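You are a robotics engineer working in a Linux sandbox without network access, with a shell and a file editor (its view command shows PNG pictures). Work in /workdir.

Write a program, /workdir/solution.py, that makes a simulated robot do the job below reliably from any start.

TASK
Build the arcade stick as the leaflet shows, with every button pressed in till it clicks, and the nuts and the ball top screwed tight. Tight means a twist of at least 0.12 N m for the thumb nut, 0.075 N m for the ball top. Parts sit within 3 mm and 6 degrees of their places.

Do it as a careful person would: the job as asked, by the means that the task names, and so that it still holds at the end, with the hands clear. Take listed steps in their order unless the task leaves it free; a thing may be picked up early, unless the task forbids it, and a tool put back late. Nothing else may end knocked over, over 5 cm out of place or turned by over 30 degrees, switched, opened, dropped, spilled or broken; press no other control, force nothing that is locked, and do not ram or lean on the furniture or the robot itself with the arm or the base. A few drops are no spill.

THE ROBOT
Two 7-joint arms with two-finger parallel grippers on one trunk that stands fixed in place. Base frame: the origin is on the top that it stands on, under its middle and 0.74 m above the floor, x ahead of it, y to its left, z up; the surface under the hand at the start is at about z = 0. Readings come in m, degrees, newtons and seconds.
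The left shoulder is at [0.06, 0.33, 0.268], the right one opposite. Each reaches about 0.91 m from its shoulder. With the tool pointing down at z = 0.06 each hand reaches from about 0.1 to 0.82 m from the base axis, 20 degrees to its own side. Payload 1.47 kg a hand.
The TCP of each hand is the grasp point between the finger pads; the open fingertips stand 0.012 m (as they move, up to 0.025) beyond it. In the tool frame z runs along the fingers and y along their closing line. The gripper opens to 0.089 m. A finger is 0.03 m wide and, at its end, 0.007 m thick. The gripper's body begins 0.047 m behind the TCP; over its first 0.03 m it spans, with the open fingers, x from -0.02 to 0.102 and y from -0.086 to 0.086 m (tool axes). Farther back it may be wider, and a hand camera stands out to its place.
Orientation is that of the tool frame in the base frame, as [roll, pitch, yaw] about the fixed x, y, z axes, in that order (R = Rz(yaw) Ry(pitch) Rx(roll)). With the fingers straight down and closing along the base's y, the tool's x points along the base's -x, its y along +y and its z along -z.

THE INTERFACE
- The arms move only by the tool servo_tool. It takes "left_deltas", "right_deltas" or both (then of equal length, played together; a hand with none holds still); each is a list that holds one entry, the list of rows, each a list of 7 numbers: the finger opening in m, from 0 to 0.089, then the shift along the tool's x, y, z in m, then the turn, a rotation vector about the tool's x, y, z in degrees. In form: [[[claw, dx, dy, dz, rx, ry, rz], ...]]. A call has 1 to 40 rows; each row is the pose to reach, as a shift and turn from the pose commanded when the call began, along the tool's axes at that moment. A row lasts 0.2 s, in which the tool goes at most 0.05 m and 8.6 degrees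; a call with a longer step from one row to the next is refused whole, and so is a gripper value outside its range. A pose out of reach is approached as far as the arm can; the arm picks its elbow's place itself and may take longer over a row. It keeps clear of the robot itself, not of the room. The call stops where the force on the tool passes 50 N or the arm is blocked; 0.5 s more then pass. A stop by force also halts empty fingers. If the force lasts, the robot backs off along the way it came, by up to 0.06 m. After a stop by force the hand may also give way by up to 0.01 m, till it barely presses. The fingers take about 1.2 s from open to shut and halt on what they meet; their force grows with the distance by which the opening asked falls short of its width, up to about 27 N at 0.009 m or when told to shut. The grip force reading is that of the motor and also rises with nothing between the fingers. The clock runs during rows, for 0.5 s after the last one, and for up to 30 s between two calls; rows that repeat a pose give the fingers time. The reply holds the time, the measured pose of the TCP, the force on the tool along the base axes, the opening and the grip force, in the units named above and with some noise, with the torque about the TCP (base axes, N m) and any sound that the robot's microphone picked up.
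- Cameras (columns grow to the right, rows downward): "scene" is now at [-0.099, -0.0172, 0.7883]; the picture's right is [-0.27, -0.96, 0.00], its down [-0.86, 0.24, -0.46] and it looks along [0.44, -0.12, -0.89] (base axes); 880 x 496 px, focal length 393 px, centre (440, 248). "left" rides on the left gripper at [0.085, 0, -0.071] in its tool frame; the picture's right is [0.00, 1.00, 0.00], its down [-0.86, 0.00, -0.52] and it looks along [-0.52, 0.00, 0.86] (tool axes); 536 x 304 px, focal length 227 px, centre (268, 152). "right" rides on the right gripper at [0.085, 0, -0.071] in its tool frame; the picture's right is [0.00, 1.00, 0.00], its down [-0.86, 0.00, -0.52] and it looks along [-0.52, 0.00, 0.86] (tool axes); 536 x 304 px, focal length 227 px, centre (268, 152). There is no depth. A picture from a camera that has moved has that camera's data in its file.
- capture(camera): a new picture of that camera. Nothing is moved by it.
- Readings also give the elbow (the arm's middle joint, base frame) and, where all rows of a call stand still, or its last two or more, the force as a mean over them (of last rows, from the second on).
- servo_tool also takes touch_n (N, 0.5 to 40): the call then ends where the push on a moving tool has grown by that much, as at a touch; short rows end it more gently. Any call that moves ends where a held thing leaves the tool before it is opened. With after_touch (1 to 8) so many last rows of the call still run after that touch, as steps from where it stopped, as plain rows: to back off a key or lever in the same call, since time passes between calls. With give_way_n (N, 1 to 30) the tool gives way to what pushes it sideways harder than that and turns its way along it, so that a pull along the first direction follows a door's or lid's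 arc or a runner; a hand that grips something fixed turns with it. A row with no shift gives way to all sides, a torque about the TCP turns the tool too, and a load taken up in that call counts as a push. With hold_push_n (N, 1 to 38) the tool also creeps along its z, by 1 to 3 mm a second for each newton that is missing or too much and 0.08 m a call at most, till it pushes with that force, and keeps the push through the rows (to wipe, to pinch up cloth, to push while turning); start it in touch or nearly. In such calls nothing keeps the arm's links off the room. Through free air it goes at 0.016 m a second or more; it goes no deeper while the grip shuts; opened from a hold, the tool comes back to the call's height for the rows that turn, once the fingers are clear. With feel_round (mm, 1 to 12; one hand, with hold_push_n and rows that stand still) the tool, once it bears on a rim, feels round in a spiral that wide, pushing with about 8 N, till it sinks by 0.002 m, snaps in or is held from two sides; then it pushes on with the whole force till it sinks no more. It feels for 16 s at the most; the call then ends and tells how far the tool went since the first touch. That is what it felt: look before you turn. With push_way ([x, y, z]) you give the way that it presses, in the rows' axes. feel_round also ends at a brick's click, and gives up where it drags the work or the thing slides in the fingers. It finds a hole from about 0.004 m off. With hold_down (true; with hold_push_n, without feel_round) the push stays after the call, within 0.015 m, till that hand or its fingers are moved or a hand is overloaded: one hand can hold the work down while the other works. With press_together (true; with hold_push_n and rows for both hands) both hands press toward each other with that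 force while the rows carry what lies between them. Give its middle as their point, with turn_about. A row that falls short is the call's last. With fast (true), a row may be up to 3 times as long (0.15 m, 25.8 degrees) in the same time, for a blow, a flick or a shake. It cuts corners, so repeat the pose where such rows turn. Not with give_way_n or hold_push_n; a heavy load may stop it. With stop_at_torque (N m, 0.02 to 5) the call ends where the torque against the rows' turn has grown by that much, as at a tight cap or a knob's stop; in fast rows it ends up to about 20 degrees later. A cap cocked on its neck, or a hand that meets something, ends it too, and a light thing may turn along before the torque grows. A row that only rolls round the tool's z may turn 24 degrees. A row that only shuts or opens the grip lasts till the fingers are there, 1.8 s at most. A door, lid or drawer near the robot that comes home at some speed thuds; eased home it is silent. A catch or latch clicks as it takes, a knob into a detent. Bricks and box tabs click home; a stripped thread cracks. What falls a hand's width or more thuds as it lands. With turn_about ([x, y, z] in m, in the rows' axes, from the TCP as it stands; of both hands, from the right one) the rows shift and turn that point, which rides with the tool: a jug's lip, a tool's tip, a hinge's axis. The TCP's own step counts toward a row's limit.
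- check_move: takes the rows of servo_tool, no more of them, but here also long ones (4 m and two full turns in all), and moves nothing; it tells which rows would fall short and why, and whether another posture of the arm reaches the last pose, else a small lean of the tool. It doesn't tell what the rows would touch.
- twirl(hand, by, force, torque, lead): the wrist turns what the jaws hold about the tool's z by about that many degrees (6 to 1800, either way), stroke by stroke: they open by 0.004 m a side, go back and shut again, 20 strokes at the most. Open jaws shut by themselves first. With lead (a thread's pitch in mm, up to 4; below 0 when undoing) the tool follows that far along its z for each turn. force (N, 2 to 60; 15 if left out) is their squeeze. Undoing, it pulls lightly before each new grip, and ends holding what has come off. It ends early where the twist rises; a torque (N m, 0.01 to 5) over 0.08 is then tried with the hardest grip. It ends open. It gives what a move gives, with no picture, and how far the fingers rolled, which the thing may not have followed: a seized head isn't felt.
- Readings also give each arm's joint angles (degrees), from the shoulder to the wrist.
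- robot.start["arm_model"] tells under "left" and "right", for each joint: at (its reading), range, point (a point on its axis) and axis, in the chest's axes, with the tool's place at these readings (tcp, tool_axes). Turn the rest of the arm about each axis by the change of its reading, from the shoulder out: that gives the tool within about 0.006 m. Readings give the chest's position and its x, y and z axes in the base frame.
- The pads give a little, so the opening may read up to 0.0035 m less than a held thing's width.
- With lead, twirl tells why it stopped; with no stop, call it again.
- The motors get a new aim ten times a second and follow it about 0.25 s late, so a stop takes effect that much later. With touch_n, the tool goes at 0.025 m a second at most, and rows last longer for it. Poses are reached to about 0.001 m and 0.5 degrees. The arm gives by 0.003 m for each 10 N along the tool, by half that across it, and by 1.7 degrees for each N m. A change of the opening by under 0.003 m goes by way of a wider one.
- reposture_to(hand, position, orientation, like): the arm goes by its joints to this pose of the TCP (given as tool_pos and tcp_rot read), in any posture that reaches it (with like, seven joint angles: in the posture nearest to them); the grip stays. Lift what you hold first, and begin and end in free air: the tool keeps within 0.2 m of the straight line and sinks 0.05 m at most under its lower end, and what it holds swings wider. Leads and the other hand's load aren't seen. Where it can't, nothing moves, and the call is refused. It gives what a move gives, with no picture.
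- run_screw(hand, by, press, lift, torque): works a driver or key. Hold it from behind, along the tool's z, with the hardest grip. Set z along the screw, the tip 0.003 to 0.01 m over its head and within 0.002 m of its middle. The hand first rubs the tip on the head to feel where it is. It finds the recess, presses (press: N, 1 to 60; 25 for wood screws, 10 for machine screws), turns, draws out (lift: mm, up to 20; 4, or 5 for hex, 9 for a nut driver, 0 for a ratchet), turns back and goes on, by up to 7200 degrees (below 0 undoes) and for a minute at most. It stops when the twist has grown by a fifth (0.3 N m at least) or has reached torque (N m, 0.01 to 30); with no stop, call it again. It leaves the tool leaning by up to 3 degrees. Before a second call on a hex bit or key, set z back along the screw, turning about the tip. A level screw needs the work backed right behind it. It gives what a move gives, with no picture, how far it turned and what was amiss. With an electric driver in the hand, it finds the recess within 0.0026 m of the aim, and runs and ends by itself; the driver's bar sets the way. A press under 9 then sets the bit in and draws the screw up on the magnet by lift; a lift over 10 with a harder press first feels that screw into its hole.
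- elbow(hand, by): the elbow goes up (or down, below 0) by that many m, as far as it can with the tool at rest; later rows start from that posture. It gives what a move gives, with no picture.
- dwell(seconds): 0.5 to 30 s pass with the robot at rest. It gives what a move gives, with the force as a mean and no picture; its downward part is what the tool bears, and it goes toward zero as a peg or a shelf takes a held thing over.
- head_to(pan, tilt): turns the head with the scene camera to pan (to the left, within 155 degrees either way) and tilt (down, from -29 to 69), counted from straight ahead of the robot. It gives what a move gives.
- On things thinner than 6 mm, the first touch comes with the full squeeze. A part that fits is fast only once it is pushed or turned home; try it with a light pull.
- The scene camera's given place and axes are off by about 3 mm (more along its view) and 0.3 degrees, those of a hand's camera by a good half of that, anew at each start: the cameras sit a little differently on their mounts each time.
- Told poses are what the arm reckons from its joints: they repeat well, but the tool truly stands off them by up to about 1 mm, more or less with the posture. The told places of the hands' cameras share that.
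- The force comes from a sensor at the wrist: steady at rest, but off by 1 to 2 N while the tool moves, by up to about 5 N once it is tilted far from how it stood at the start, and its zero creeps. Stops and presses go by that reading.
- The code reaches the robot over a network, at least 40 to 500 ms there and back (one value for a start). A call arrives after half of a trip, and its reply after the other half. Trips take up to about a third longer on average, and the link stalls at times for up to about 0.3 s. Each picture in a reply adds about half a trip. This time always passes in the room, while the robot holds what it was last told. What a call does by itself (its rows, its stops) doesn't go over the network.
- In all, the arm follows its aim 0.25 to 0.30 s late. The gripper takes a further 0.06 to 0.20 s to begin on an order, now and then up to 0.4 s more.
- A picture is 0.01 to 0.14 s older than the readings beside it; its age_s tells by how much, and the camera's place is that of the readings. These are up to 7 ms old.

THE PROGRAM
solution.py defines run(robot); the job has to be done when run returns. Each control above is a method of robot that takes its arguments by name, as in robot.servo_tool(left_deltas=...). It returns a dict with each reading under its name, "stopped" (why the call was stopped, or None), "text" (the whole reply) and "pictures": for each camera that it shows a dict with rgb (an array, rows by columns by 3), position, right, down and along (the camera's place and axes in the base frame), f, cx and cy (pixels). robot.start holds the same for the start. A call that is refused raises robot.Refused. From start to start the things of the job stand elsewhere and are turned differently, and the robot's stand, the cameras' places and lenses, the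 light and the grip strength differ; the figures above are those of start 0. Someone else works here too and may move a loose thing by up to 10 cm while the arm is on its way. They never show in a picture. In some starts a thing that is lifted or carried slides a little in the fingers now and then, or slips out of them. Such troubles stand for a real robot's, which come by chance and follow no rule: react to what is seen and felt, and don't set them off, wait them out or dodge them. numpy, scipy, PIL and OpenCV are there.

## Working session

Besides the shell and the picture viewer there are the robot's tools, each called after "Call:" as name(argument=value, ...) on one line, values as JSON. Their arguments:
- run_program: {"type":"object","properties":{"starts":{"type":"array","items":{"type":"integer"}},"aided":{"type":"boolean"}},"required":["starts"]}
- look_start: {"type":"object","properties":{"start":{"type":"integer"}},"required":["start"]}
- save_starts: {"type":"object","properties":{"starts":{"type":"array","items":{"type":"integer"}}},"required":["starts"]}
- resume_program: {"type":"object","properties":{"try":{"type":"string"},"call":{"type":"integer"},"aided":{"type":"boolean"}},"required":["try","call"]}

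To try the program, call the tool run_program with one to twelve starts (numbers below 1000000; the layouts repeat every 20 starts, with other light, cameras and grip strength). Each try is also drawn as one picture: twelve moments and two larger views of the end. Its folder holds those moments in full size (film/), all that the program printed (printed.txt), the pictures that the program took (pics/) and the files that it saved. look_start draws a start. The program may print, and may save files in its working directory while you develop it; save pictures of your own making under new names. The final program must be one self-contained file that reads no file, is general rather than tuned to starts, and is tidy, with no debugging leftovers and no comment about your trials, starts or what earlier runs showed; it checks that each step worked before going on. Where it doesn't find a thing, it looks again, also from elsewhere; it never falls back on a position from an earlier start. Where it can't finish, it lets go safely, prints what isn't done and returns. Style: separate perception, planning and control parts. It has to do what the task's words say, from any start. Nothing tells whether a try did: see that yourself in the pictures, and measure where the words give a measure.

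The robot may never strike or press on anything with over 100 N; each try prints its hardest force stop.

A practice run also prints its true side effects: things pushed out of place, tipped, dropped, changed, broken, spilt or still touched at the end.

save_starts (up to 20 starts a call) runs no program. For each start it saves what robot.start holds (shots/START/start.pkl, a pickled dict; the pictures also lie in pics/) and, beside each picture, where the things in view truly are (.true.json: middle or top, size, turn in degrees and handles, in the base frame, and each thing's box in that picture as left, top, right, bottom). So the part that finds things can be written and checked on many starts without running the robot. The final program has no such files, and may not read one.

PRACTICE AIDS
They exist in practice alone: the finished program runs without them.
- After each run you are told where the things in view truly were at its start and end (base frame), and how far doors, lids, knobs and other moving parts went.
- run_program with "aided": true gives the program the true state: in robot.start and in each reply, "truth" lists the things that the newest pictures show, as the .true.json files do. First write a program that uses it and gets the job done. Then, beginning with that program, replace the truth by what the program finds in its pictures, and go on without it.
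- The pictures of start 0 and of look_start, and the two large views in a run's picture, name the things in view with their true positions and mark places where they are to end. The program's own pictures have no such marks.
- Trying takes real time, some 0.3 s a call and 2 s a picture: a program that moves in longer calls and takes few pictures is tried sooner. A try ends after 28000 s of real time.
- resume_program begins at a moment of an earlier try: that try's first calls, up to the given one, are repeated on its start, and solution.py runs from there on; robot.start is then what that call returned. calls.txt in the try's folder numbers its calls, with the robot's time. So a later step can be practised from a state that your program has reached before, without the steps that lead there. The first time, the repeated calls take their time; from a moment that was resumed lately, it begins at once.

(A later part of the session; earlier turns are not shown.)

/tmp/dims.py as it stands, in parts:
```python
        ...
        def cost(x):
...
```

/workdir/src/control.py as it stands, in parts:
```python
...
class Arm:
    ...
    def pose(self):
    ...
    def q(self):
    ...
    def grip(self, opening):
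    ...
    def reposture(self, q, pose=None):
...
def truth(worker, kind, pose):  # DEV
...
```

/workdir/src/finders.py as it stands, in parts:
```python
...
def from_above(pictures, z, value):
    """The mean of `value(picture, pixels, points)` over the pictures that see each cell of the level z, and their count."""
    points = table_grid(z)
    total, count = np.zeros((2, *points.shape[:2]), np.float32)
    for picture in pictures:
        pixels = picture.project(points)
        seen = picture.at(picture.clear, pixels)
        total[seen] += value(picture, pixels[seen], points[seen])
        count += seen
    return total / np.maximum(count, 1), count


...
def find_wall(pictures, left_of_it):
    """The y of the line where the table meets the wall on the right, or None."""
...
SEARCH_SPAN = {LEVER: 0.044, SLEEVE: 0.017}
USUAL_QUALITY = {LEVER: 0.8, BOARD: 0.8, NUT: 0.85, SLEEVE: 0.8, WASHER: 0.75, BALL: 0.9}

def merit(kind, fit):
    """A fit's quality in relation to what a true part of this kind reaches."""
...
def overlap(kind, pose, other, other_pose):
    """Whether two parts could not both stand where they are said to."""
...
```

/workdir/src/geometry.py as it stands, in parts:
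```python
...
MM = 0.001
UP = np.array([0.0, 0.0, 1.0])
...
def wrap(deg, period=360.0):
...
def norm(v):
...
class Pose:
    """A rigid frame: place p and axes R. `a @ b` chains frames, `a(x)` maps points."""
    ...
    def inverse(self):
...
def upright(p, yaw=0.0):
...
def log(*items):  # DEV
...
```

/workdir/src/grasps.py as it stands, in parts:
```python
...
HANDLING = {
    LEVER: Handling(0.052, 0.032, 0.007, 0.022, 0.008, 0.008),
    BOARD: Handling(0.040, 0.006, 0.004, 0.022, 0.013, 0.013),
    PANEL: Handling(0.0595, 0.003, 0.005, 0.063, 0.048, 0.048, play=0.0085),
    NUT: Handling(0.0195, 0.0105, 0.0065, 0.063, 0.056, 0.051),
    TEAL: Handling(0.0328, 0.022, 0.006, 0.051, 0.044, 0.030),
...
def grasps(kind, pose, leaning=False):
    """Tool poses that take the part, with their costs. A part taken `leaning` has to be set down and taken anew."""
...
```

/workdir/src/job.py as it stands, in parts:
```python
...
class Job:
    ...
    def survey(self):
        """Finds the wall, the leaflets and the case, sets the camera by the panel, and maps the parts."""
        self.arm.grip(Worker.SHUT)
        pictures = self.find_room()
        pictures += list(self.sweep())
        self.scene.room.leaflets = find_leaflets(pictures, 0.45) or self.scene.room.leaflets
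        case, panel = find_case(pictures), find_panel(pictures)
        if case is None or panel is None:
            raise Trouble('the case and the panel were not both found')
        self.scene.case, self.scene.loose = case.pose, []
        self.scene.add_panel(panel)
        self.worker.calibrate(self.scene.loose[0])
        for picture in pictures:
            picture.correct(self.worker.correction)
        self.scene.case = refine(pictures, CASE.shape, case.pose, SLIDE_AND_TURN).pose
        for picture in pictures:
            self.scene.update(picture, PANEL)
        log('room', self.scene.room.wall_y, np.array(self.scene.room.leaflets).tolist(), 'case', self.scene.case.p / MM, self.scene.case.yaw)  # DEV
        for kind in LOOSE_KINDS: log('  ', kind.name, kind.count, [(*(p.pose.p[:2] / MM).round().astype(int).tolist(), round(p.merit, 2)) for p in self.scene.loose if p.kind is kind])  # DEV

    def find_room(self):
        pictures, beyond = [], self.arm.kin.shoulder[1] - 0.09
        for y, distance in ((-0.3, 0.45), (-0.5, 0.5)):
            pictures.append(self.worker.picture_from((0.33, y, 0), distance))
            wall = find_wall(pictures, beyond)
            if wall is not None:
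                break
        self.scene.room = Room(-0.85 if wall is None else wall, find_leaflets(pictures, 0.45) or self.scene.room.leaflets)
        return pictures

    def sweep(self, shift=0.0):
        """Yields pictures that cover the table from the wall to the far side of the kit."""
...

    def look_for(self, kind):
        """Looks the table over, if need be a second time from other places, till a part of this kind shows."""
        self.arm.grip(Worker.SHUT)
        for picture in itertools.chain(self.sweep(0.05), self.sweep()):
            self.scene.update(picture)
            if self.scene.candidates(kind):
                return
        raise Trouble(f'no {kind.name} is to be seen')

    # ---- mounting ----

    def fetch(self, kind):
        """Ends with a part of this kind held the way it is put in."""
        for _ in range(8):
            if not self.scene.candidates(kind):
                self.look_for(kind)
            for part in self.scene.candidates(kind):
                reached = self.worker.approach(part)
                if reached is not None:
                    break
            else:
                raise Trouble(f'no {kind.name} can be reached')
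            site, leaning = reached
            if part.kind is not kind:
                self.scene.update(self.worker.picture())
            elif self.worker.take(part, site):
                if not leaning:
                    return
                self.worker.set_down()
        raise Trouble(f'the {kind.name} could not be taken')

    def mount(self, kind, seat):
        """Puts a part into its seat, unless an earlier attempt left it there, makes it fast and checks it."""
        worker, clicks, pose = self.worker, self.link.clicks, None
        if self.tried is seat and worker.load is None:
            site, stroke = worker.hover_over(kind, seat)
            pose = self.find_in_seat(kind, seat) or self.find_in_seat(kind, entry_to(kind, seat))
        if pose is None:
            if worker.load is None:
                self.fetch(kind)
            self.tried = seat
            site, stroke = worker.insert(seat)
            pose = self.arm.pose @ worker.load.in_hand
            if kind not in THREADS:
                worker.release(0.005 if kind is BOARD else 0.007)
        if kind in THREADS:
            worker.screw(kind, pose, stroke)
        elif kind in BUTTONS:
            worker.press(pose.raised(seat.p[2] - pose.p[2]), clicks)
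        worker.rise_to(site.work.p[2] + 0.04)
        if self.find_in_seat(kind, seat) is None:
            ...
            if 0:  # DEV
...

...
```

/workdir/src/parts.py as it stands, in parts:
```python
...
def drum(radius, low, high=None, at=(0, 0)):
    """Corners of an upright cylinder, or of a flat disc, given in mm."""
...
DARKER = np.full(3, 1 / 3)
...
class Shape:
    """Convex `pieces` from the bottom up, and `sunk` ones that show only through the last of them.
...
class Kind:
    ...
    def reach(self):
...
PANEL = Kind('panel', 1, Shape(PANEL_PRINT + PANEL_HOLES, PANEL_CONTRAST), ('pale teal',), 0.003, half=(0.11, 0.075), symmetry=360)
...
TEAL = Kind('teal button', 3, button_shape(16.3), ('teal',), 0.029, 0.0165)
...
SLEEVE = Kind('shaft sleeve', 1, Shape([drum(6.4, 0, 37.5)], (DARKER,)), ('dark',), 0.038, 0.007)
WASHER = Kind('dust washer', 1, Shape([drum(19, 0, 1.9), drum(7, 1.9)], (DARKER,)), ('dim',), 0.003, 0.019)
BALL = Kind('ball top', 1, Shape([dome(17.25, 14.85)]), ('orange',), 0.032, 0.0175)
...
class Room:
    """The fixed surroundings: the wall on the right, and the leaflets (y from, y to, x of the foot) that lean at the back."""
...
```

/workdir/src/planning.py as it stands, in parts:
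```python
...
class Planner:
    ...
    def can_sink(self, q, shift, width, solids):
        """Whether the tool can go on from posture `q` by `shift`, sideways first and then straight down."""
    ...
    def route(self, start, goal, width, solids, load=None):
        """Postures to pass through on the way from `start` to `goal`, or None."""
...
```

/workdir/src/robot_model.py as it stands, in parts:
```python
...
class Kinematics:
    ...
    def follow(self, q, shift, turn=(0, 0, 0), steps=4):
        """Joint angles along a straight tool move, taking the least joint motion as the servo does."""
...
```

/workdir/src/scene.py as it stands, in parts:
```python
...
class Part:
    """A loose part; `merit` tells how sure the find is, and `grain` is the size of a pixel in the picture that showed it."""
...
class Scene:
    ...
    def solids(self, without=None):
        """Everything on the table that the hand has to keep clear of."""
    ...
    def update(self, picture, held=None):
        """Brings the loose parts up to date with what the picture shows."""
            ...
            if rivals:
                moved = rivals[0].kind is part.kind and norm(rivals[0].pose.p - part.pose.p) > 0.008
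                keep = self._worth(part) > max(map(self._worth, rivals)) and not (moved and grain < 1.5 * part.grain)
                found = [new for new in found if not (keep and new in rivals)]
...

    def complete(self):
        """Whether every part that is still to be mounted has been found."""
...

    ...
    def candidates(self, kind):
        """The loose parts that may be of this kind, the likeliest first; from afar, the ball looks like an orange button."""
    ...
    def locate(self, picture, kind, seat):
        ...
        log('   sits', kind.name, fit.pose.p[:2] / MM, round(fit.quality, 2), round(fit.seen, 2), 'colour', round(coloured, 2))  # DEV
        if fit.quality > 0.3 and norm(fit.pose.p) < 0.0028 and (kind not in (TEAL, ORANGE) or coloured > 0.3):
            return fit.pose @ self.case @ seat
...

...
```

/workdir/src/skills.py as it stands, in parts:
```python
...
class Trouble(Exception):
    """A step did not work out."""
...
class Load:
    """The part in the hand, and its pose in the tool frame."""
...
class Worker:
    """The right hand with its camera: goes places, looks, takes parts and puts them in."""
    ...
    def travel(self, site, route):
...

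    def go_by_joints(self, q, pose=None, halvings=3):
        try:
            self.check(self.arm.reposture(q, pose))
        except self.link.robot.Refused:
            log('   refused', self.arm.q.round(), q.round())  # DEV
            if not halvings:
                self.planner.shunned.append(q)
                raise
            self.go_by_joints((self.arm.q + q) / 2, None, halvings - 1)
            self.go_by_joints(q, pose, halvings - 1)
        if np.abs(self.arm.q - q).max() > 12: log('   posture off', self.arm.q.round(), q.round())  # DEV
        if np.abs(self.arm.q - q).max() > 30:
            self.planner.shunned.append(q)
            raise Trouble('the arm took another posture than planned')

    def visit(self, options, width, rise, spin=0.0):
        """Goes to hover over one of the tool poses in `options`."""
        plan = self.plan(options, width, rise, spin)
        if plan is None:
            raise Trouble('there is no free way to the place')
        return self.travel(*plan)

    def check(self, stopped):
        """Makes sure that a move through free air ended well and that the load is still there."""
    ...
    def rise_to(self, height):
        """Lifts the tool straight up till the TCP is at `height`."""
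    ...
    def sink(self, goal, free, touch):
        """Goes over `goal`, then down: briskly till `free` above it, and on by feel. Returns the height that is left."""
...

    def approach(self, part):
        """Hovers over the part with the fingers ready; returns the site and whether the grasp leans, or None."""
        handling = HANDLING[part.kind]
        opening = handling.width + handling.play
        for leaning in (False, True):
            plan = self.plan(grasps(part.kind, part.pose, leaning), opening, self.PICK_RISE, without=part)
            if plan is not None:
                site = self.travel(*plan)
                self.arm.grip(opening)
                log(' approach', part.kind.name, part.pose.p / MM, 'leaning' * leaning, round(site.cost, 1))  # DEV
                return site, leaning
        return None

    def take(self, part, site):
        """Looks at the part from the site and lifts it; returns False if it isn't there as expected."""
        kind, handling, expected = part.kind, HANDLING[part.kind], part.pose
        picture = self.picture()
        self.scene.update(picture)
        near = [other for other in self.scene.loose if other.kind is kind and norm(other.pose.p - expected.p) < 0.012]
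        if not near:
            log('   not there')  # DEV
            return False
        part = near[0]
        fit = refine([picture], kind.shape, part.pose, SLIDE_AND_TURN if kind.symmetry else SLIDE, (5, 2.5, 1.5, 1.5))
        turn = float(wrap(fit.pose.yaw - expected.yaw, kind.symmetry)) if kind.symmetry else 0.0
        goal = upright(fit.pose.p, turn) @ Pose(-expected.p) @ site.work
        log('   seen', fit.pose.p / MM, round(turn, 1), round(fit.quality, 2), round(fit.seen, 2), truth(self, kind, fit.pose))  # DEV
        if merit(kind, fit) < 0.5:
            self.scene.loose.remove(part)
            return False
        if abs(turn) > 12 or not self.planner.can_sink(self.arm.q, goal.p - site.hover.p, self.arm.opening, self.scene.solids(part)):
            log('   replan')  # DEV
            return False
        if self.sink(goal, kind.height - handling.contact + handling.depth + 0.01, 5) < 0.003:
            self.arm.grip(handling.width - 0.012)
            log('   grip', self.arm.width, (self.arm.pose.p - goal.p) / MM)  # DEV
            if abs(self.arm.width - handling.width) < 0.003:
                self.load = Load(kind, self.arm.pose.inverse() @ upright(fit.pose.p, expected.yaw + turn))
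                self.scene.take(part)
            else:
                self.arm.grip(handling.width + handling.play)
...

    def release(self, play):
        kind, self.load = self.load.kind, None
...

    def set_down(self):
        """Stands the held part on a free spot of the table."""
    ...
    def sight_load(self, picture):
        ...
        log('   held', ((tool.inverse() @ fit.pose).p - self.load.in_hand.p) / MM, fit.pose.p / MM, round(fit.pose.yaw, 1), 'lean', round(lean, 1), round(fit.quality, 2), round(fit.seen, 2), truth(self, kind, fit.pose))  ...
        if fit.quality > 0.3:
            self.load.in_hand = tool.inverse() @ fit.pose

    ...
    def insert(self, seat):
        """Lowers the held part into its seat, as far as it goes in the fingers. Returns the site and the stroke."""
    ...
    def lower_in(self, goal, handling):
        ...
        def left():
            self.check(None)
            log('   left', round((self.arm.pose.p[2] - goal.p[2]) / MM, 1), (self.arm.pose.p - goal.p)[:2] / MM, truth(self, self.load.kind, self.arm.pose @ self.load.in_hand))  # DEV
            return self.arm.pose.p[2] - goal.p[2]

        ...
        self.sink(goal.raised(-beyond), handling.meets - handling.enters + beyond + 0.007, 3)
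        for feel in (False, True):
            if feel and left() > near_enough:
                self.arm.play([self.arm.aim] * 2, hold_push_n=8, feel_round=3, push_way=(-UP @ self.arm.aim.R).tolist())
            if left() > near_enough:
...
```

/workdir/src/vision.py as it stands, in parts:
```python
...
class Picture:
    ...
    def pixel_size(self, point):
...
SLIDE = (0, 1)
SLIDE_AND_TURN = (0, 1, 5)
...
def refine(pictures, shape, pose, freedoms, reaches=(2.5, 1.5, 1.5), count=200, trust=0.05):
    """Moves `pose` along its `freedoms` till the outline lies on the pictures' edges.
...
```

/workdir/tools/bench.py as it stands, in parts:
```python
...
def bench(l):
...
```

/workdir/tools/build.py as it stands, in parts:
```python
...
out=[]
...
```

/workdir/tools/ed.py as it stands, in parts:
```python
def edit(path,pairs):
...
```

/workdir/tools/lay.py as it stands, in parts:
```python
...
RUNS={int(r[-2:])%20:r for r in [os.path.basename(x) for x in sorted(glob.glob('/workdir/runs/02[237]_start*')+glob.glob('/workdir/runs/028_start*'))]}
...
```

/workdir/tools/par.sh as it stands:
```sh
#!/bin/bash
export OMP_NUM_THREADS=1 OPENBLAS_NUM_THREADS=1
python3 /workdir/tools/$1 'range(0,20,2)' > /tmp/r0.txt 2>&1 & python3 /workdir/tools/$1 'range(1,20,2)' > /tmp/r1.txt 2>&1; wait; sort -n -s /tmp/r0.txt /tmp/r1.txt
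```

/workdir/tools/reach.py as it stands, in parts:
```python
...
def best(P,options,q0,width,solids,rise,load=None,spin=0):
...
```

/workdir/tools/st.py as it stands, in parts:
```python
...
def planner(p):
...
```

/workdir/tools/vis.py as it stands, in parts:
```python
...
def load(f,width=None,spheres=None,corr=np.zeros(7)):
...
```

View /workdir/view/m.png

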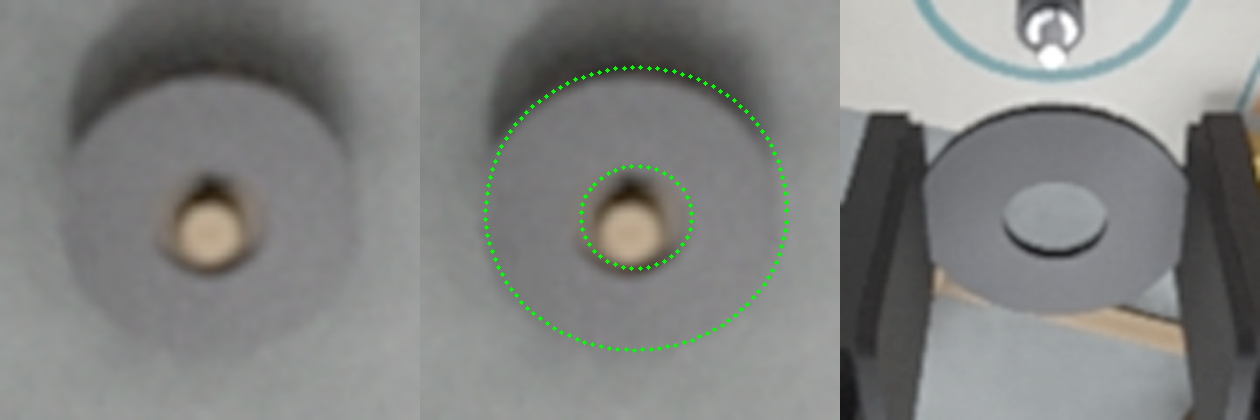

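```bash
cd /workdir; python3 - <<'E'
import sys; sys.path.insert(0,'tools')
from ed import edit
edit('parts.py',[("Shape([drum(19, 0, 1.9), drum(7, 1.9)], (DARKER,)), ('dim',)","Shape([drum(19, 0, 1.9), drum(7, 1.9)]), ('dim',)")])
edit('finders.py',[("WASHER: 0.75, BALL","WASHER: 0.8, BALL")])
edit('scene.py',[("and not (moved and grain < 1.5 * part.grain)","and not (moved and grain < 1.5 * part.grain)"),
("moved = rivals[0].kind is part.kind and norm(rivals[0].pose.p - part.pose.p) > 0.008","moved = rivals[0].kind is part.kind and norm(rivals[0].pose.p - part.pose.p) > 0.008 and rivals[0].merit > 0.85"),
("if fit.quality > 0.3 and norm(fit.pose.p) < 0.0028","if fit.quality > 0.4 and norm(fit.pose.p) < 0.0028")])
edit('skills.py',[
(("    def go_by_joints(","    def visit("),'''    def go_by_joints(self, q, pose=None, halvings=3):
        """One leg of a route. A leg that is refused is cut in two; from one that is blocked, the arm backs out."""
        start = self.arm.q
        try:
            stopped = self.arm.reposture(q, pose)
        except self.link.robot.Refused:
            log('   refused', self.arm.q.round(), q.round())  # DEV
            if not halvings:
                self.planner.shunned.append(q)
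                raise
            self.go_by_joints((start + q) / 2, None, halvings - 1)
            return self.go_by_joints(q, pose, halvings - 1)
        if np.abs(self.arm.q - q).max() > 12 or stopped: log('   posture off', self.arm.q.round(1), q.round())  # DEV
        self.check(None)
        if stopped:
            self.planner.shunned.append(q)
            self.arm.reposture(self.arm.q + (start - self.arm.q) * min(1.0, 15 / np.abs(start - self.arm.q).max(initial=1)))
            self.check(stopped)
        if np.abs(self.arm.q - q).max() > 30:
            self.planner.shunned.append(q)
            raise Trouble('the arm took another posture than planned')

'''),
(("    def approach(self, part):","    def release("),'''    def approach(self, part):
        """Hovers over the part with the fingers ready; returns the site and whether the grasp leans, or None."""
        handling = HANDLING[part.kind]
        plans = []
        for leaning, play, extra in ((False, handling.play, 0), (True, handling.play, 3), (True, 0.007, 12)):
            if all(cost > extra + 2 for cost, *_ in plans) and not (leaning and part.kind is PANEL):
                plan = self.plan(grasps(part.kind, part.pose, leaning), handling.width + play, self.PICK_RISE, without=part)
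                plans += [(plan[0].cost + extra, plan, leaning, play)] if plan else []
        if not plans:
            return None
        _, plan, leaning, play = min(plans, key=lambda entry: entry[0])
        site = self.travel(*plan)
        self.arm.grip(handling.width + play)
        log(' approach', part.kind.name, part.pose.p / MM, 'leaning' * leaning, round(site.cost, 1), play)  # DEV
        return site, leaning

    def take(self, part, site):
        """Looks at the part from the site and lifts it; returns False if it isn't there as expected."""
        kind, handling, expected, opening = part.kind, HANDLING[part.kind], part.pose, self.arm.opening
        part = self.scene.confirm(self.picture(), part)
        if part is None:
            log('   not there')  # DEV
            return False
        turn = float(wrap(part.pose.yaw - expected.yaw, kind.symmetry)) if kind.symmetry else 0.0
        goal = upright(part.pose.p, turn) @ Pose(-expected.p) @ site.work
        log('   seen', part.pose.p / MM, round(turn, 1), round(part.merit, 2), truth(self, kind, part.pose))  # DEV
        if abs(turn) > 12 or not self.planner.can_sink(self.arm.q, goal.p - site.hover.p, opening, self.scene.solids(part)):
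            log('   replan')  # DEV
            return False
        if self.sink(goal, kind.height - handling.contact + handling.depth + 0.01, 5) < 0.003:
            self.arm.grip(handling.width - 0.012)
            log('   grip', self.arm.width, (self.arm.pose.p - goal.p) / MM)  # DEV
            if abs(self.arm.width - handling.width) < 0.003:
                self.load = Load(kind, self.arm.pose.inverse() @ upright(part.pose.p, expected.yaw + turn))
                self.scene.take(part)
            else:
                self.arm.grip(opening)
        else: log('   sink short', (self.arm.pose.p - goal.p) / MM)  # DEV
        self.rise_to(site.hover.p[2])
        return self.load is not None

'''),
("""        if fit.quality > 0.3:
            self.load.in_hand""","""        if fit.quality > 0.3:
            self.load.in_hand"""),
("""            log('   left', round((self.arm.pose.p[2] - goal.p[2]) / MM, 1), (self.arm.pose.p - goal.p)[:2] / MM, truth(self, self.load.kind, self.arm.pose @ self.load.in_hand))  # DEV
""",""),
("""        for feel in (False, True):
""","""        for feel in (False, True):
            if left() > near_enough or not feel: log('   left', round(left() / MM, 1), (self.arm.pose.p - goal.p)[:2] / MM, truth(self, self.load.kind, self.arm.pose @ self.load.in_hand))  # DEV
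"""),
])
edit('scene.py',[
("    def complete(self):",'''    def confirm(self, picture, part):
        """Takes in a close picture of a part; returns the part as it shows there, or None if it has gone."""
        kind = part.kind
        self.update(picture)
        there = [other for other in self.loose if overlap(other.kind, other.pose, kind, part.pose)]
        same = [other for other in there if other.kind is kind and norm(other.pose.p - part.pose.p) < 0.012]
        if there and not same:
            return None
        fit = refine([picture], kind.shape, (same or [part])[0].pose, SLIDE_AND_TURN if kind.symmetry else SLIDE, (5, 2.5, 1.5, 1.5))
        self.loose = [other for other in self.loose if other not in same]
        if merit(kind, fit) < (0.5 if same else 0.8):
            return None
        self.loose.append(Part(kind, fit.pose, merit(kind, fit), picture.pixel_size(fit.pose.p)))
        return self.loose[-1]

    def complete(self):''')])
edit('job.py',[
("""        pictures += list(self.sweep())
""","""        closer = list(self.sweep())
        pictures += closer
"""),
("""        for picture in pictures:
            self.scene.update(picture, PANEL)
""","""        self.scene.room.wall_y = find_wall(closer, self.scene.room.wall_y + 0.025) or self.scene.room.wall_y
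        for picture in pictures:
            self.scene.update(picture, PANEL)
        if not self.scene.complete():
            self.arm.grip(Worker.SHUT)
            for picture in self.sweep(0.05):
                self.scene.update(picture)
                if self.scene.complete():
                    break
"""),
("self.scene.room = Room(-0.85 if wall is None else wall,","self.scene.room = Room(-0.85 if wall is None else wall + 0.005,"),
(("    def look_for(self, kind):","    def mount("),'''    # ---- mounting ----

    def go_for(self, kind):
        """Hovers over a part of this kind; where none is known or in reach, looks the table over from several places."""
        sweeps = itertools.chain(self.sweep(0.05), self.sweep())
        out_of_reach = []
        while True:
            for part in self.scene.candidates(kind):
                reached = None if part in out_of_reach else self.worker.approach(part)
                if reached is not None:
                    return (part, *reached)
                out_of_reach.append(part)
            self.arm.grip(Worker.SHUT)
            picture = next(sweeps, None)
            if picture is None:
                raise Trouble(f'no {kind.name} is to be seen within reach')
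            self.scene.update(picture)

    def fetch(self, kind):
        """Ends with a part of this kind held the way it is put in."""
        for _ in range(10):
            part, site, leaning = self.go_for(kind)
            if part.kind is not kind:
                self.scene.update(self.worker.picture())
            elif self.worker.take(part, site):
                if not leaning:
                    return
                self.worker.set_down()
        raise Trouble(f'the {kind.name} could not be taken')

'''),
])
E
python3 tools/build.py dev; tools/par.sh bench.py | grep -v '\[\] \[\]'; cat > /tmp/a.py <<'E'
import sys; sys.path.insert(0,'/workdir/tools')
from truths import *
p=get('023_start44',602); w=[x for x in p.scene.loose if x.kind is WASHER]; w=min(w,key=lambda x:norm(x.pose.p-(.5,-.125,0))); print(p.scene.confirm(p,w).merit,[(x.kind.name,x.pose.p,x.merit) for x in p.scene.loose])
run=RUNS[19]; p=get(run,364); P=planner(p); sc=p.scene; sc.room.wall_y=-.495
part=[x for x in sc.loose if x.kind is TEAL][0]; q0=P.kin.follow(np.array(p.reply['right_joint angles']),.046*UP)[-1]
from reach import best
for w in (.0468,.0398):
    s=best(P,grasps(TEAL,part.pose,True),q0,w,sc.solids(part),.095); print(w,s and (s.cost,s.q))
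E
python3 /tmp/a.py
```

```text
1979 lines
3 ['shaft sleeve [(237, -695, 0.82), (231, -704, 1.2)]'] []
4 ['MISS thumb nut [  45. -493.]', 'thumb nut [(264, -510, 1.02), (281, -426, 0.89), (337, -436, 0.88)]'] []
12 [] ['white 0.69']
0.9011197414345565 [('dust washer', array([ 0.17, -0.31,  0.01]), np.float64(0.9055847614958802)), ('ball top', array([ 0.5 , -0.19,  0.  ]), np.float64(0.9059412792159084)), ('dust washer', array([ 0.5 , -0.12,  0.01]), 0.9011197414345565)]
0.0468 (17.769138095117246, array([  99.42,   45.41, -109.74,  164.06,    9.51,   89.77,  135.83]))
0.0398 (16.899128214434217, array([-59.06, -44.2 ,  43.17, 169.27,   2.14,  88.63, 142.96]))
```

```bash
cd /workdir
python3 tools/build.py dev; cat > tools/digest.sh <<'E'
#!/bin/bash
for d in "$@"; do echo "== $d"; grep -E "TROUBLE|DOUBT|DROP|refused|posture off|not there|replan|sink short|leant|thud|crack|force on the tool passed|leaning|hardest" $d/log.txt | cut -c1-170 | head -${N:-24}; tail -1 $d/printed.txt | cut -c1-200; done
E
chmod +x tools/digest.sh
```

```text
1979 lines
```

Call:
run_program(starts=[79,68,76,65], aided=true)

```text
start 79: the program ran to its end; ended at 1169 s after 614 calls; force stops 0; side effects: none; picture: runs/028_start79/film.png
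truly, at the start (base frame, m): encoder board middle [0.408, -0.062, 0.006], turned -75.0 degrees; lever unit middle [0.439, 0.048, 0.042], turned -158.0 degrees; control panel middle [0.231, 0.169, 0.014], turned -27.0 degrees; shaft sleeve middle [0.367, 0.015, 0.019], turned 13.0 degrees; dust washer middle [0.527, 0.083, 0.011], turned 105.0 degrees; thumb nut middle [0.416, -0.446, 0.008], turned -42.0 degrees; thumb nut middle [0.417, -0.175, 0.008], turned -85.0 degrees; thumb nut middle [0.3, -0.338, 0.008], turned -58.0 degrees; thumb nut middle [0.319, -0.222, 0.008], turned 158.0 degrees; orange button middle [0.021, -0.168, 0.014], turned -110.0 degrees; orange button middle [0.103, -0.069, 0.014], turned 55.0 degrees; teal button middle [0.35, -0.282, 0.014], turned -153.0 degrees; white button middle [0.486, -0.271, 0.014], turned 158.0 degrees; white button middle [0.493, -0.09, 0.014], turned -56.0 degrees; white button middle [0.141, -0.284, 0.014], turned -73.0 degrees; ball top middle [0.242, -0.24, 0.016], turned 61.0 degrees
truly, at the end (base frame, m): lever unit middle [0.259, -0.021, 0.05], turned -180.0 degrees; control panel middle [0.266, -0.078, 0.05], turned -90.0 degrees; shaft sleeve middle [0.367, 0.015, 0.019], turned 13.0 degrees; dust washer middle [0.527, 0.083, 0.011], turned 105.0 degrees; thumb nut middle [0.202, 0.019, 0.059], turned -108.0 degrees; thumb nut middle [0.328, 0.019, 0.059], turned 96.0 degrees; orange button middle [0.021, -0.168, 0.014], turned -110.0 degrees; orange button middle [0.103, -0.069, 0.014], turned 55.0 degrees; teal button middle [0.083, -0.412, 0.014], turned 135.0 degrees; white button middle [0.486, -0.271, 0.014], turned 158.0 degrees; white button middle [0.493, -0.09, 0.014], turned -56.0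 degrees; white button middle [0.141, -0.284, 0.014], turned -73.0 degrees; black thumb nut middle [0.313, 0.406, 0.052], turned -90.0 degrees; black thumb nut middle [0.313, 0.53, 0.052], turned -90.0 degrees; tin shield middle [0.265, 0.468, 0.037], turned -90.0 degrees; new memory chip middle [0.418, 0.505, 0.013], turned -90.0 degrees
trouble: the teal button could not be taken 480
trouble: it found no way there; nothing moved 584
trouble: it found no way there; nothing moved 588
trouble: it found no way there; nothing moved 591
trouble: it found no way there; nothing moved 596
Stopped because it found no way there; nothing moved. Not done: teal button, orange button, orange button, orange button, white button, white button, white button, shaft sleeve, dust washer, ball top.

start 68: the program ran to its end; ended at 1165 s after 743 calls; force stops 0; side effects: none; picture: runs/028_start68/film.png
truly, at the start (base frame, m): encoder board middle [0.482, 0.117, 0.006], turned -80.0 degrees; lever unit middle [0.436, -0.165, 0.042], turned 156.0 degrees; control panel middle [0.293, 0.029, 0.014], turned 4.0 degrees; shaft sleeve middle [0.497, 0.051, 0.019], turned 23.0 degrees; dust washer middle [0.447, 0.031, 0.011], turned 87.0 degrees; thumb nut middle [0.418, -0.417, 0.008], turned 175.0 degrees; thumb nut middle [0.343, -0.345, 0.008], turned 143.0 degrees; thumb nut middle [0.232, -0.533, 0.008], turned 56.0 degrees; thumb nut middle [0.098, -0.167, 0.008], turned -118.0 degrees; orange button middle [0.488, -0.235, 0.014], turned -15.0 degrees; orange button middle [0.382, -0.277, 0.014], turned 148.0 degrees; teal button middle [0.245, -0.429, 0.014], turned 79.0 degrees; teal button middle [0.339, -0.402, 0.014], turned -69.0 degrees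; teal button middle [0.38, -0.484, 0.014], turned 93.0 degrees; white button middle [0.092, -0.111, 0.014], turned -176.0 degrees; white button middle [0.307, -0.552, 0.014], turned 71.0 degrees
truly, at the end (base frame, m): encoder board middle [0.296, -0.22, 0.019], turned -90.0 degrees; lever unit middle [0.259, -0.122, 0.05], turned 180.0 degrees; control panel middle [0.265, -0.18, 0.05], turned -90.0 degrees; shaft sleeve middle [0.497, 0.051, 0.019], turned 23.0 degrees; dust washer middle [0.447, 0.031, 0.011], turned 87.0 degrees; thumb nut middle [0.328, -0.082, 0.059], turned 94.0 degrees; thumb nut middle [0.343, -0.345, 0.008], turned 143.0 degrees; thumb nut middle [0.232, -0.533, 0.008], turned 56.0 degrees; thumb nut middle [0.261, -0.345, 0.008], turned 172.0 degrees; orange button middle [0.488, -0.235, 0.014], turned -15.0 degrees; orange button middle [0.382, -0.277, 0.014], turned 148.0 degrees; orange button middle [0.067, -0.517, 0.014], turned -172.0 degrees; teal button middle [0.245, -0.429, 0.014], turned 79.0 degrees; teal button middle [0.339, -0.402, 0.014], turned -69.0 degrees; teal button middle [0.38, -0.484, 0.014], turned 93.0 degrees; white button middle [0.092, -0.111, 0.014], turned -176.0 degrees
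trouble: the thumb nut could not be taken 289
trouble: the thumb nut could not be taken 440
trouble: the thumb nut could not be taken 591
trouble: the thumb nut could not be taken 742
Stopped because the thumb nut could not be taken. Not done: thumb nut, thumb nut, thumb nut, teal button, teal button, teal button, orange button, orange button, orange button, white button, white button, white button, shaft sleeve, dust washer, ball top.

start 76: the program ran to its end; ended at 195 s after 132 calls; force stops 0; side effects: none; picture: runs/028_start76/film.png
truly, at the start (base frame, m): encoder board middle [0.417, -0.174, 0.006], turned -91.0 degrees; lever unit middle [0.492, -0.154, 0.042], turned -2.0 degrees; control panel middle [0.253, -0.026, 0.014], turned -14.0 degrees; shaft sleeve middle [0.201, -0.453, 0.019], turned -121.0 degrees; dust washer middle [0.444, -0.031, 0.011], turned 121.0 degrees; thumb nut middle [0.408, -0.434, 0.008], turned 15.0 degrees; thumb nut middle [0.426, -0.337, 0.008], turned 112.0 degrees; thumb nut middle [0.4, -0.259, 0.008], turned 109.0 degrees; thumb nut middle [0.314, -0.471, 0.008], turned -78.0 degrees; orange button middle [0.38, -0.532, 0.014], turned -171.0 degrees; orange button middle [0.14, -0.175, 0.014], turned -88.0 degrees; orange button middle [0.242, -0.622, 0.014], turned -141.0 degrees; teal button middle [0.328, -0.662, 0.014], turned 23.0 degrees; teal button middle [0.432, -0.629, 0.014], turned -94.0 degrees; teal button middle [0.473, -0.572, 0.014], turned -86.0 degrees; white button middle [0.158, -0.514, 0.014], turned -27.0 degrees
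truly, at the end (base frame, m): encoder board middle [0.307, -0.323, 0.019], turned -89.0 degrees; lever unit middle [0.271, -0.227, 0.05], turned 1.0 degrees; control panel middle [0.354, -0.168, 0.043], turned -41.0 degrees; dust washer middle [0.444, -0.031, 0.011], turned 121.0 degrees; thumb nut middle [0.408, -0.434, 0.008], turned 15.0 degrees; thumb nut middle [0.426, -0.337, 0.008], turned 112.0 degrees; thumb nut middle [0.4, -0.259, 0.008], turned 109.0 degrees; thumb nut middle [0.314, -0.471, 0.008], turned -78.0 degrees; orange button middle [0.38, -0.532, 0.014], turned -171.0 degrees; orange button middle [0.14, -0.175, 0.014], turned -88.0 degrees; teal button middle [0.328, -0.662, 0.014], turned 23.0 degrees; teal button middle [0.432, -0.629, 0.014], turned -94.0 degrees; teal button middle [0.473, -0.572, 0.014], turned -86.0 degrees; white button middle [0.428, -0.387, 0.014], turned 86.0 degrees; ball top middle [0.35, -0.585, 0.016], turned -2.0 degrees; washer stand middle [0.444, -0.031, 0.008], turned 121.0 degrees
trouble: the case is not to be seen 95
trouble: the case is not to be seen 107
trouble: the case is not to be seen 119
trouble: the case is not to be seen 131
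Stopped because the case is not to be seen. Not done: panel, thumb nut, thumb nut, thumb nut, thumb nut, teal button, teal button, teal button, orange button, orange button, orange button, white button, white button, white button, shaft sleeve, dust washer, ball top.
The hand could not withdraw: the panel slipped out of the fingers.

start 65: the program ran to its end; ended at 213 s after 134 calls; force stops 0; side effects: none; picture: runs/028_start65/film.png
truly, at the start (base frame, m): encoder board middle [0.376, -0.043, 0.006], turned 65.0 degrees; lever unit middle [0.412, -0.153, 0.042], turned -31.0 degrees; control panel middle [0.203, -0.06, 0.014], turned -6.0 degrees; shaft sleeve middle [0.43, -0.375, 0.019], turned -179.0 degrees; dust washer middle [0.495, -0.051, 0.011], turned 103.0 degrees; thumb nut middle [0.491, -0.354, 0.008], turned -51.0 degrees; thumb nut middle [0.357, -0.43, 0.008], turned -87.0 degrees; thumb nut middle [0.391, -0.232, 0.008], turned -12.0 degrees; thumb nut middle [0.382, -0.595, 0.008], turned 157.0 degrees; orange button middle [0.288, -0.656, 0.014], turned 5.0 degrees; orange button middle [0.12, -0.577, 0.014], turned 162.0 degrees; orange button middle [0.471, -0.47, 0.014], turned -77.0 degrees; teal button middle [0.301, -0.512, 0.014], turned -64.0 degrees; teal button middle [0.162, -0.473, 0.014], turned -17.0 degrees; teal button middle [0.454, -0.288, 0.014], turned -144.0 degrees; white button middle [0.382, -0.481, 0.014], turned 28.0 degrees
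truly, at the end (base frame, m): encoder board middle [0.376, -0.043, 0.006], turned 65.0 degrees; lever unit middle [0.412, -0.153, 0.042], turned -31.0 degrees; control panel middle [0.203, -0.06, 0.014], turned -6.0 degrees; shaft sleeve middle [0.43, -0.375, 0.019], turned -179.0 degrees; dust washer middle [0.495, -0.051, 0.011], turned 103.0 degrees; thumb nut middle [0.491, -0.354, 0.008], turned -51.0 degrees; thumb nut middle [0.357, -0.43, 0.008], turned -87.0 degrees; thumb nut middle [0.391, -0.232, 0.008], turned -12.0 degrees; orange button middle [0.12, -0.577, 0.014], turned 162.0 degrees; orange button middle [0.471, -0.47, 0.014], turned -77.0 degrees; teal button middle [0.301, -0.512, 0.014], turned -64.0 degrees; teal button middle [0.454, -0.288, 0.014], turned -144.0 degrees; white button middle [0.382, -0.481, 0.014], turned 28.0 degrees; white button middle [0.275, -0.442, 0.014], turned 89.0 degrees; panel rest middle [0.203, -0.06, 0.006], turned -6.0 degrees; sound chip middle [0.227, 0.154, 0.017], turned -90.0 degrees
trouble: the case and the panel were not both found 26
trouble: the panel was not seen well enough to set the camera by 61
trouble: the panel was not seen well enough to set the camera by 97
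trouble: the panel was not seen well enough to set the camera by 133
Stopped because the panel was not seen well enough to set the camera by. Not done: lever unit, encoder board, panel, thumb nut, thumb nut, thumb nut, thumb nut, teal button, teal button, teal button, orange button, orange button, orange button, white button, white button, white button, shaft sleeve, dust washer, ball top.
```

```bash
cd /workdir; echo == 65; cut -c1-200 runs/028_start65/log.txt | grep -v picture | head -12; echo == 76; sed -n '/STEP panel/,$p' runs/028_start76/log.txt | cut -c1-200 | head -22; echo == 68; sed -n '/STEP thumb nut \[98 63\]/,$p' runs/028_start68/log.txt | cut -c1-170 | head -16;  echo == 79; sed -n '/STEP teal button \[78/,$p' runs/028_start79/log.txt | cut -c1-230 | head -24
```

```text
== 65
TROUBLE the case and the panel were not both found 26
TROUBLE the panel was not seen well enough to set the camera by 61
TROUBLE the panel was not seen well enough to set the camera by 97
TROUBLE the panel was not seen well enough to set the camera by 133
== 76
STEP panel (0, 0) 75 122.6
 approach panel [252.98 -25.78  12.  ]  3.8 0.0085
  picture 79 128.4 [254.7 -17.  129.8] [  -5.   15.   47.  126.   22.   73. -140.]
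   seen [253.45 -26.06  12.  ] -0.0 1.37 TRUE [253, -26, 14] yaw -14.0 tilt 0 z [0.012, 0.015]
   grip 0.0596 [0.06 0.48 0.85]
  picture 86 138.4 [ 384.1 -278.1  153.9] [ -45.  -11.   29.  145.   46.   72. -139.]
   case [ 264.53 -279.29] -90.03 0.03 0.34
  picture 89 141.9 [ 296.3 -296.3  255.5] [  11.  -24.  -14.  135.    9.   96. -152.]
  picture 92 145.7 [ 375.3 -217.7  255.6] [  34.   -8.  -26.  121.   15.   91. -144.]
  picture 95 148.7 [ 362.  -391.1  255. ] [  18.  -16.  -39.  126.   10.   90. -140.]
TROUBLE the case is not to be seen 95
  picture 98 152.2 [ 383.9 -278.7  154.1] [  17.  -12.  -31.  146.   37.   65. -132.]
   case [ 264.51 -279.35] -90.03 0.05 0.35
  picture 101 155.6 [ 300.1 -279.5  255.9] [  66.  -30.  -49.  130.   -9.  100. -153.]
  picture 104 159.0 [ 380.4 -199.7  255.9] [ 113.  -28.  -84.  112.  -10.   98. -143.]
  picture 107 162.8 [ 380.9 -358.8  256.4] [  92.  -40.  -77.  113.  -25.  108. -152.]
TROUBLE the case is not to be seen 107
  picture 110 167.2 [ 384.5 -278.3  154.4] [  33.  -15.  -47.  147.   33.   63. -128.]
   case [ 264.57 -279.29] -90.2 0.03 0.34
  picture 113 170.3 [ 301.2 -279.1  255.4] [  66.  -30.  -49.  130.   -9.  100. -153.]
  picture 116 174.6 [ 380.4 -198.9  255.3] [ 113.  -28.  -84.  112.  -10.   98. -143.]
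  picture 119 177.7 [ 380.  -359.2  255.5] [  92.  -40.  -77.  113.  -26.  108. -152.]
== 68
STEP thumb nut [98 63] 139 269.7
 approach thumb nut [  99.78 -165.45    0.  ] leaning 2.5 0.014
  picture 143 275.8 [ 100.1 -165.7  125.8] [ 55. -40.  21. 165.  12.  74. -11.]
   seen [  98.64 -166.03    0.  ] 0.0 1.01 TRUE [98, -167, 8] yaw -118.0 tilt 0 z [0.0, 0.016]
   grip 0.0195 [0.43 0.34 0.08]
  picture 150 286.2 [ 260.5 -345.5  126. ] [  4. -29. -12. 160.  -2.  69.  11.]
     # 152 servo_tool 290.4 ['stopped in row 4 touch'] [ 0.3 -0.1  0.6]
 approach thumb nut [ 259.87 -344.82   -0.  ] leaning 1.8 0.014
  picture 158 298.5 [ 259.9 -345.1  126.3] [-11. -30.  -0. 161.   7.  68.  16.]
   seen [ 259.2  -344.98    0.  ] 0.0 1.01 TRUE [259, -345, 8] yaw 152.0 tilt 0 z [0.0, 0.016]
   grip 0.0201 [0.32 0.43 0.18]
  picture 165 308.2 [ 260.3 -344.7  125.8] [-11. -30.  -0. 161.   7.  68.  16.]
     # 167 servo_tool 312.5 ['stopped in row 4 touch'] [ 0.5 -0.1  0.5]
 approach thumb nut [ 260.2  -345.18   -0.  ] leaning 1.8 0.014
  picture 173 320.4 [ 260.1 -345.5  126.3] [-10. -30.  -1. 161.   6.  68.  16.]
   seen [ 260.89 -344.19    0.  ] 0.0 1.0 TRUE [261, -345, 8] yaw 152.0 tilt 0 z [0.0, 0.016]
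== 79
STEP teal button [78  6] 579 1132.9
   refused [ 103.   65. -132.  120.   24.   99.  102.] [ 106.   58. -118.  168.   15.   91.  127.]
   refused [ 102.   64. -124.  144.   21.   96.  112.] [ 106.   58. -118.  168.   15.   91.  127.]
   refused [ 102.   65. -120.  156.   20.   95.  116.] [ 106.   58. -118.  168.   15.   91.  127.]
   refused [ 101.   65. -117.  162.   20.   94.  118.] [ 106.   58. -118.  168.   15.   91.  127.]
TROUBLE it found no way there; nothing moved 584
   refused [ 102.   67. -120.  160.   17.   97.  117.] [ 112.   51. -126.  169.    9.   89.  135.]
   refused [ 104.   62. -120.  164.   16.   94.  122.] [ 112.   51. -126.  169.    9.   89.  135.]
   refused [ 105.   61. -120.  166.   15.   93.  124.] [ 112.   51. -126.  169.    9.   89.  135.]
   refused [ 105.   60. -119.  167.   15.   92.  125.] [ 112.   51. -126.  169.    9.   89.  135.]
TROUBLE it found no way there; nothing moved 588
   refused [ 105.   64. -124.  165.   11.   97.  122.] [ 103.   64. -114.  168.   19.   93.  121.]
   refused [ 103.   65. -118.  166.   16.   96.  120.] [ 103.   64. -114.  168.   19.   93.  121.]
   refused [ 103.   65. -118.  166.   16.   96.  120.] [ 103.   65. -116.  167.   17.   94.  121.]
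   refused [ 101.   68. -115.  166.   18.   96.  118.] [ 103.   65. -116.  167.   17.   94.  121.]
TROUBLE it found no way there; nothing moved 591
   refused [  96.   64. -125.  149.   18.  101.  103.] [  99.   45. -109.  164.    9.   90.  136.]
   refused [  95.   58. -115.  156.   16.   96.  116.] [  99.   45. -109.  164.    9.   90.  136.]
   refused [  95.   56. -110.  160.   15.   94.  123.] [  99.   45. -109.  164.    9.   90.  136.]
   refused [  95.   54. -108.  161.   14.   93.  126.] [  99.   45. -109.  164.    9.   90.  136.]
TROUBLE it found no way there; nothing moved 596
```

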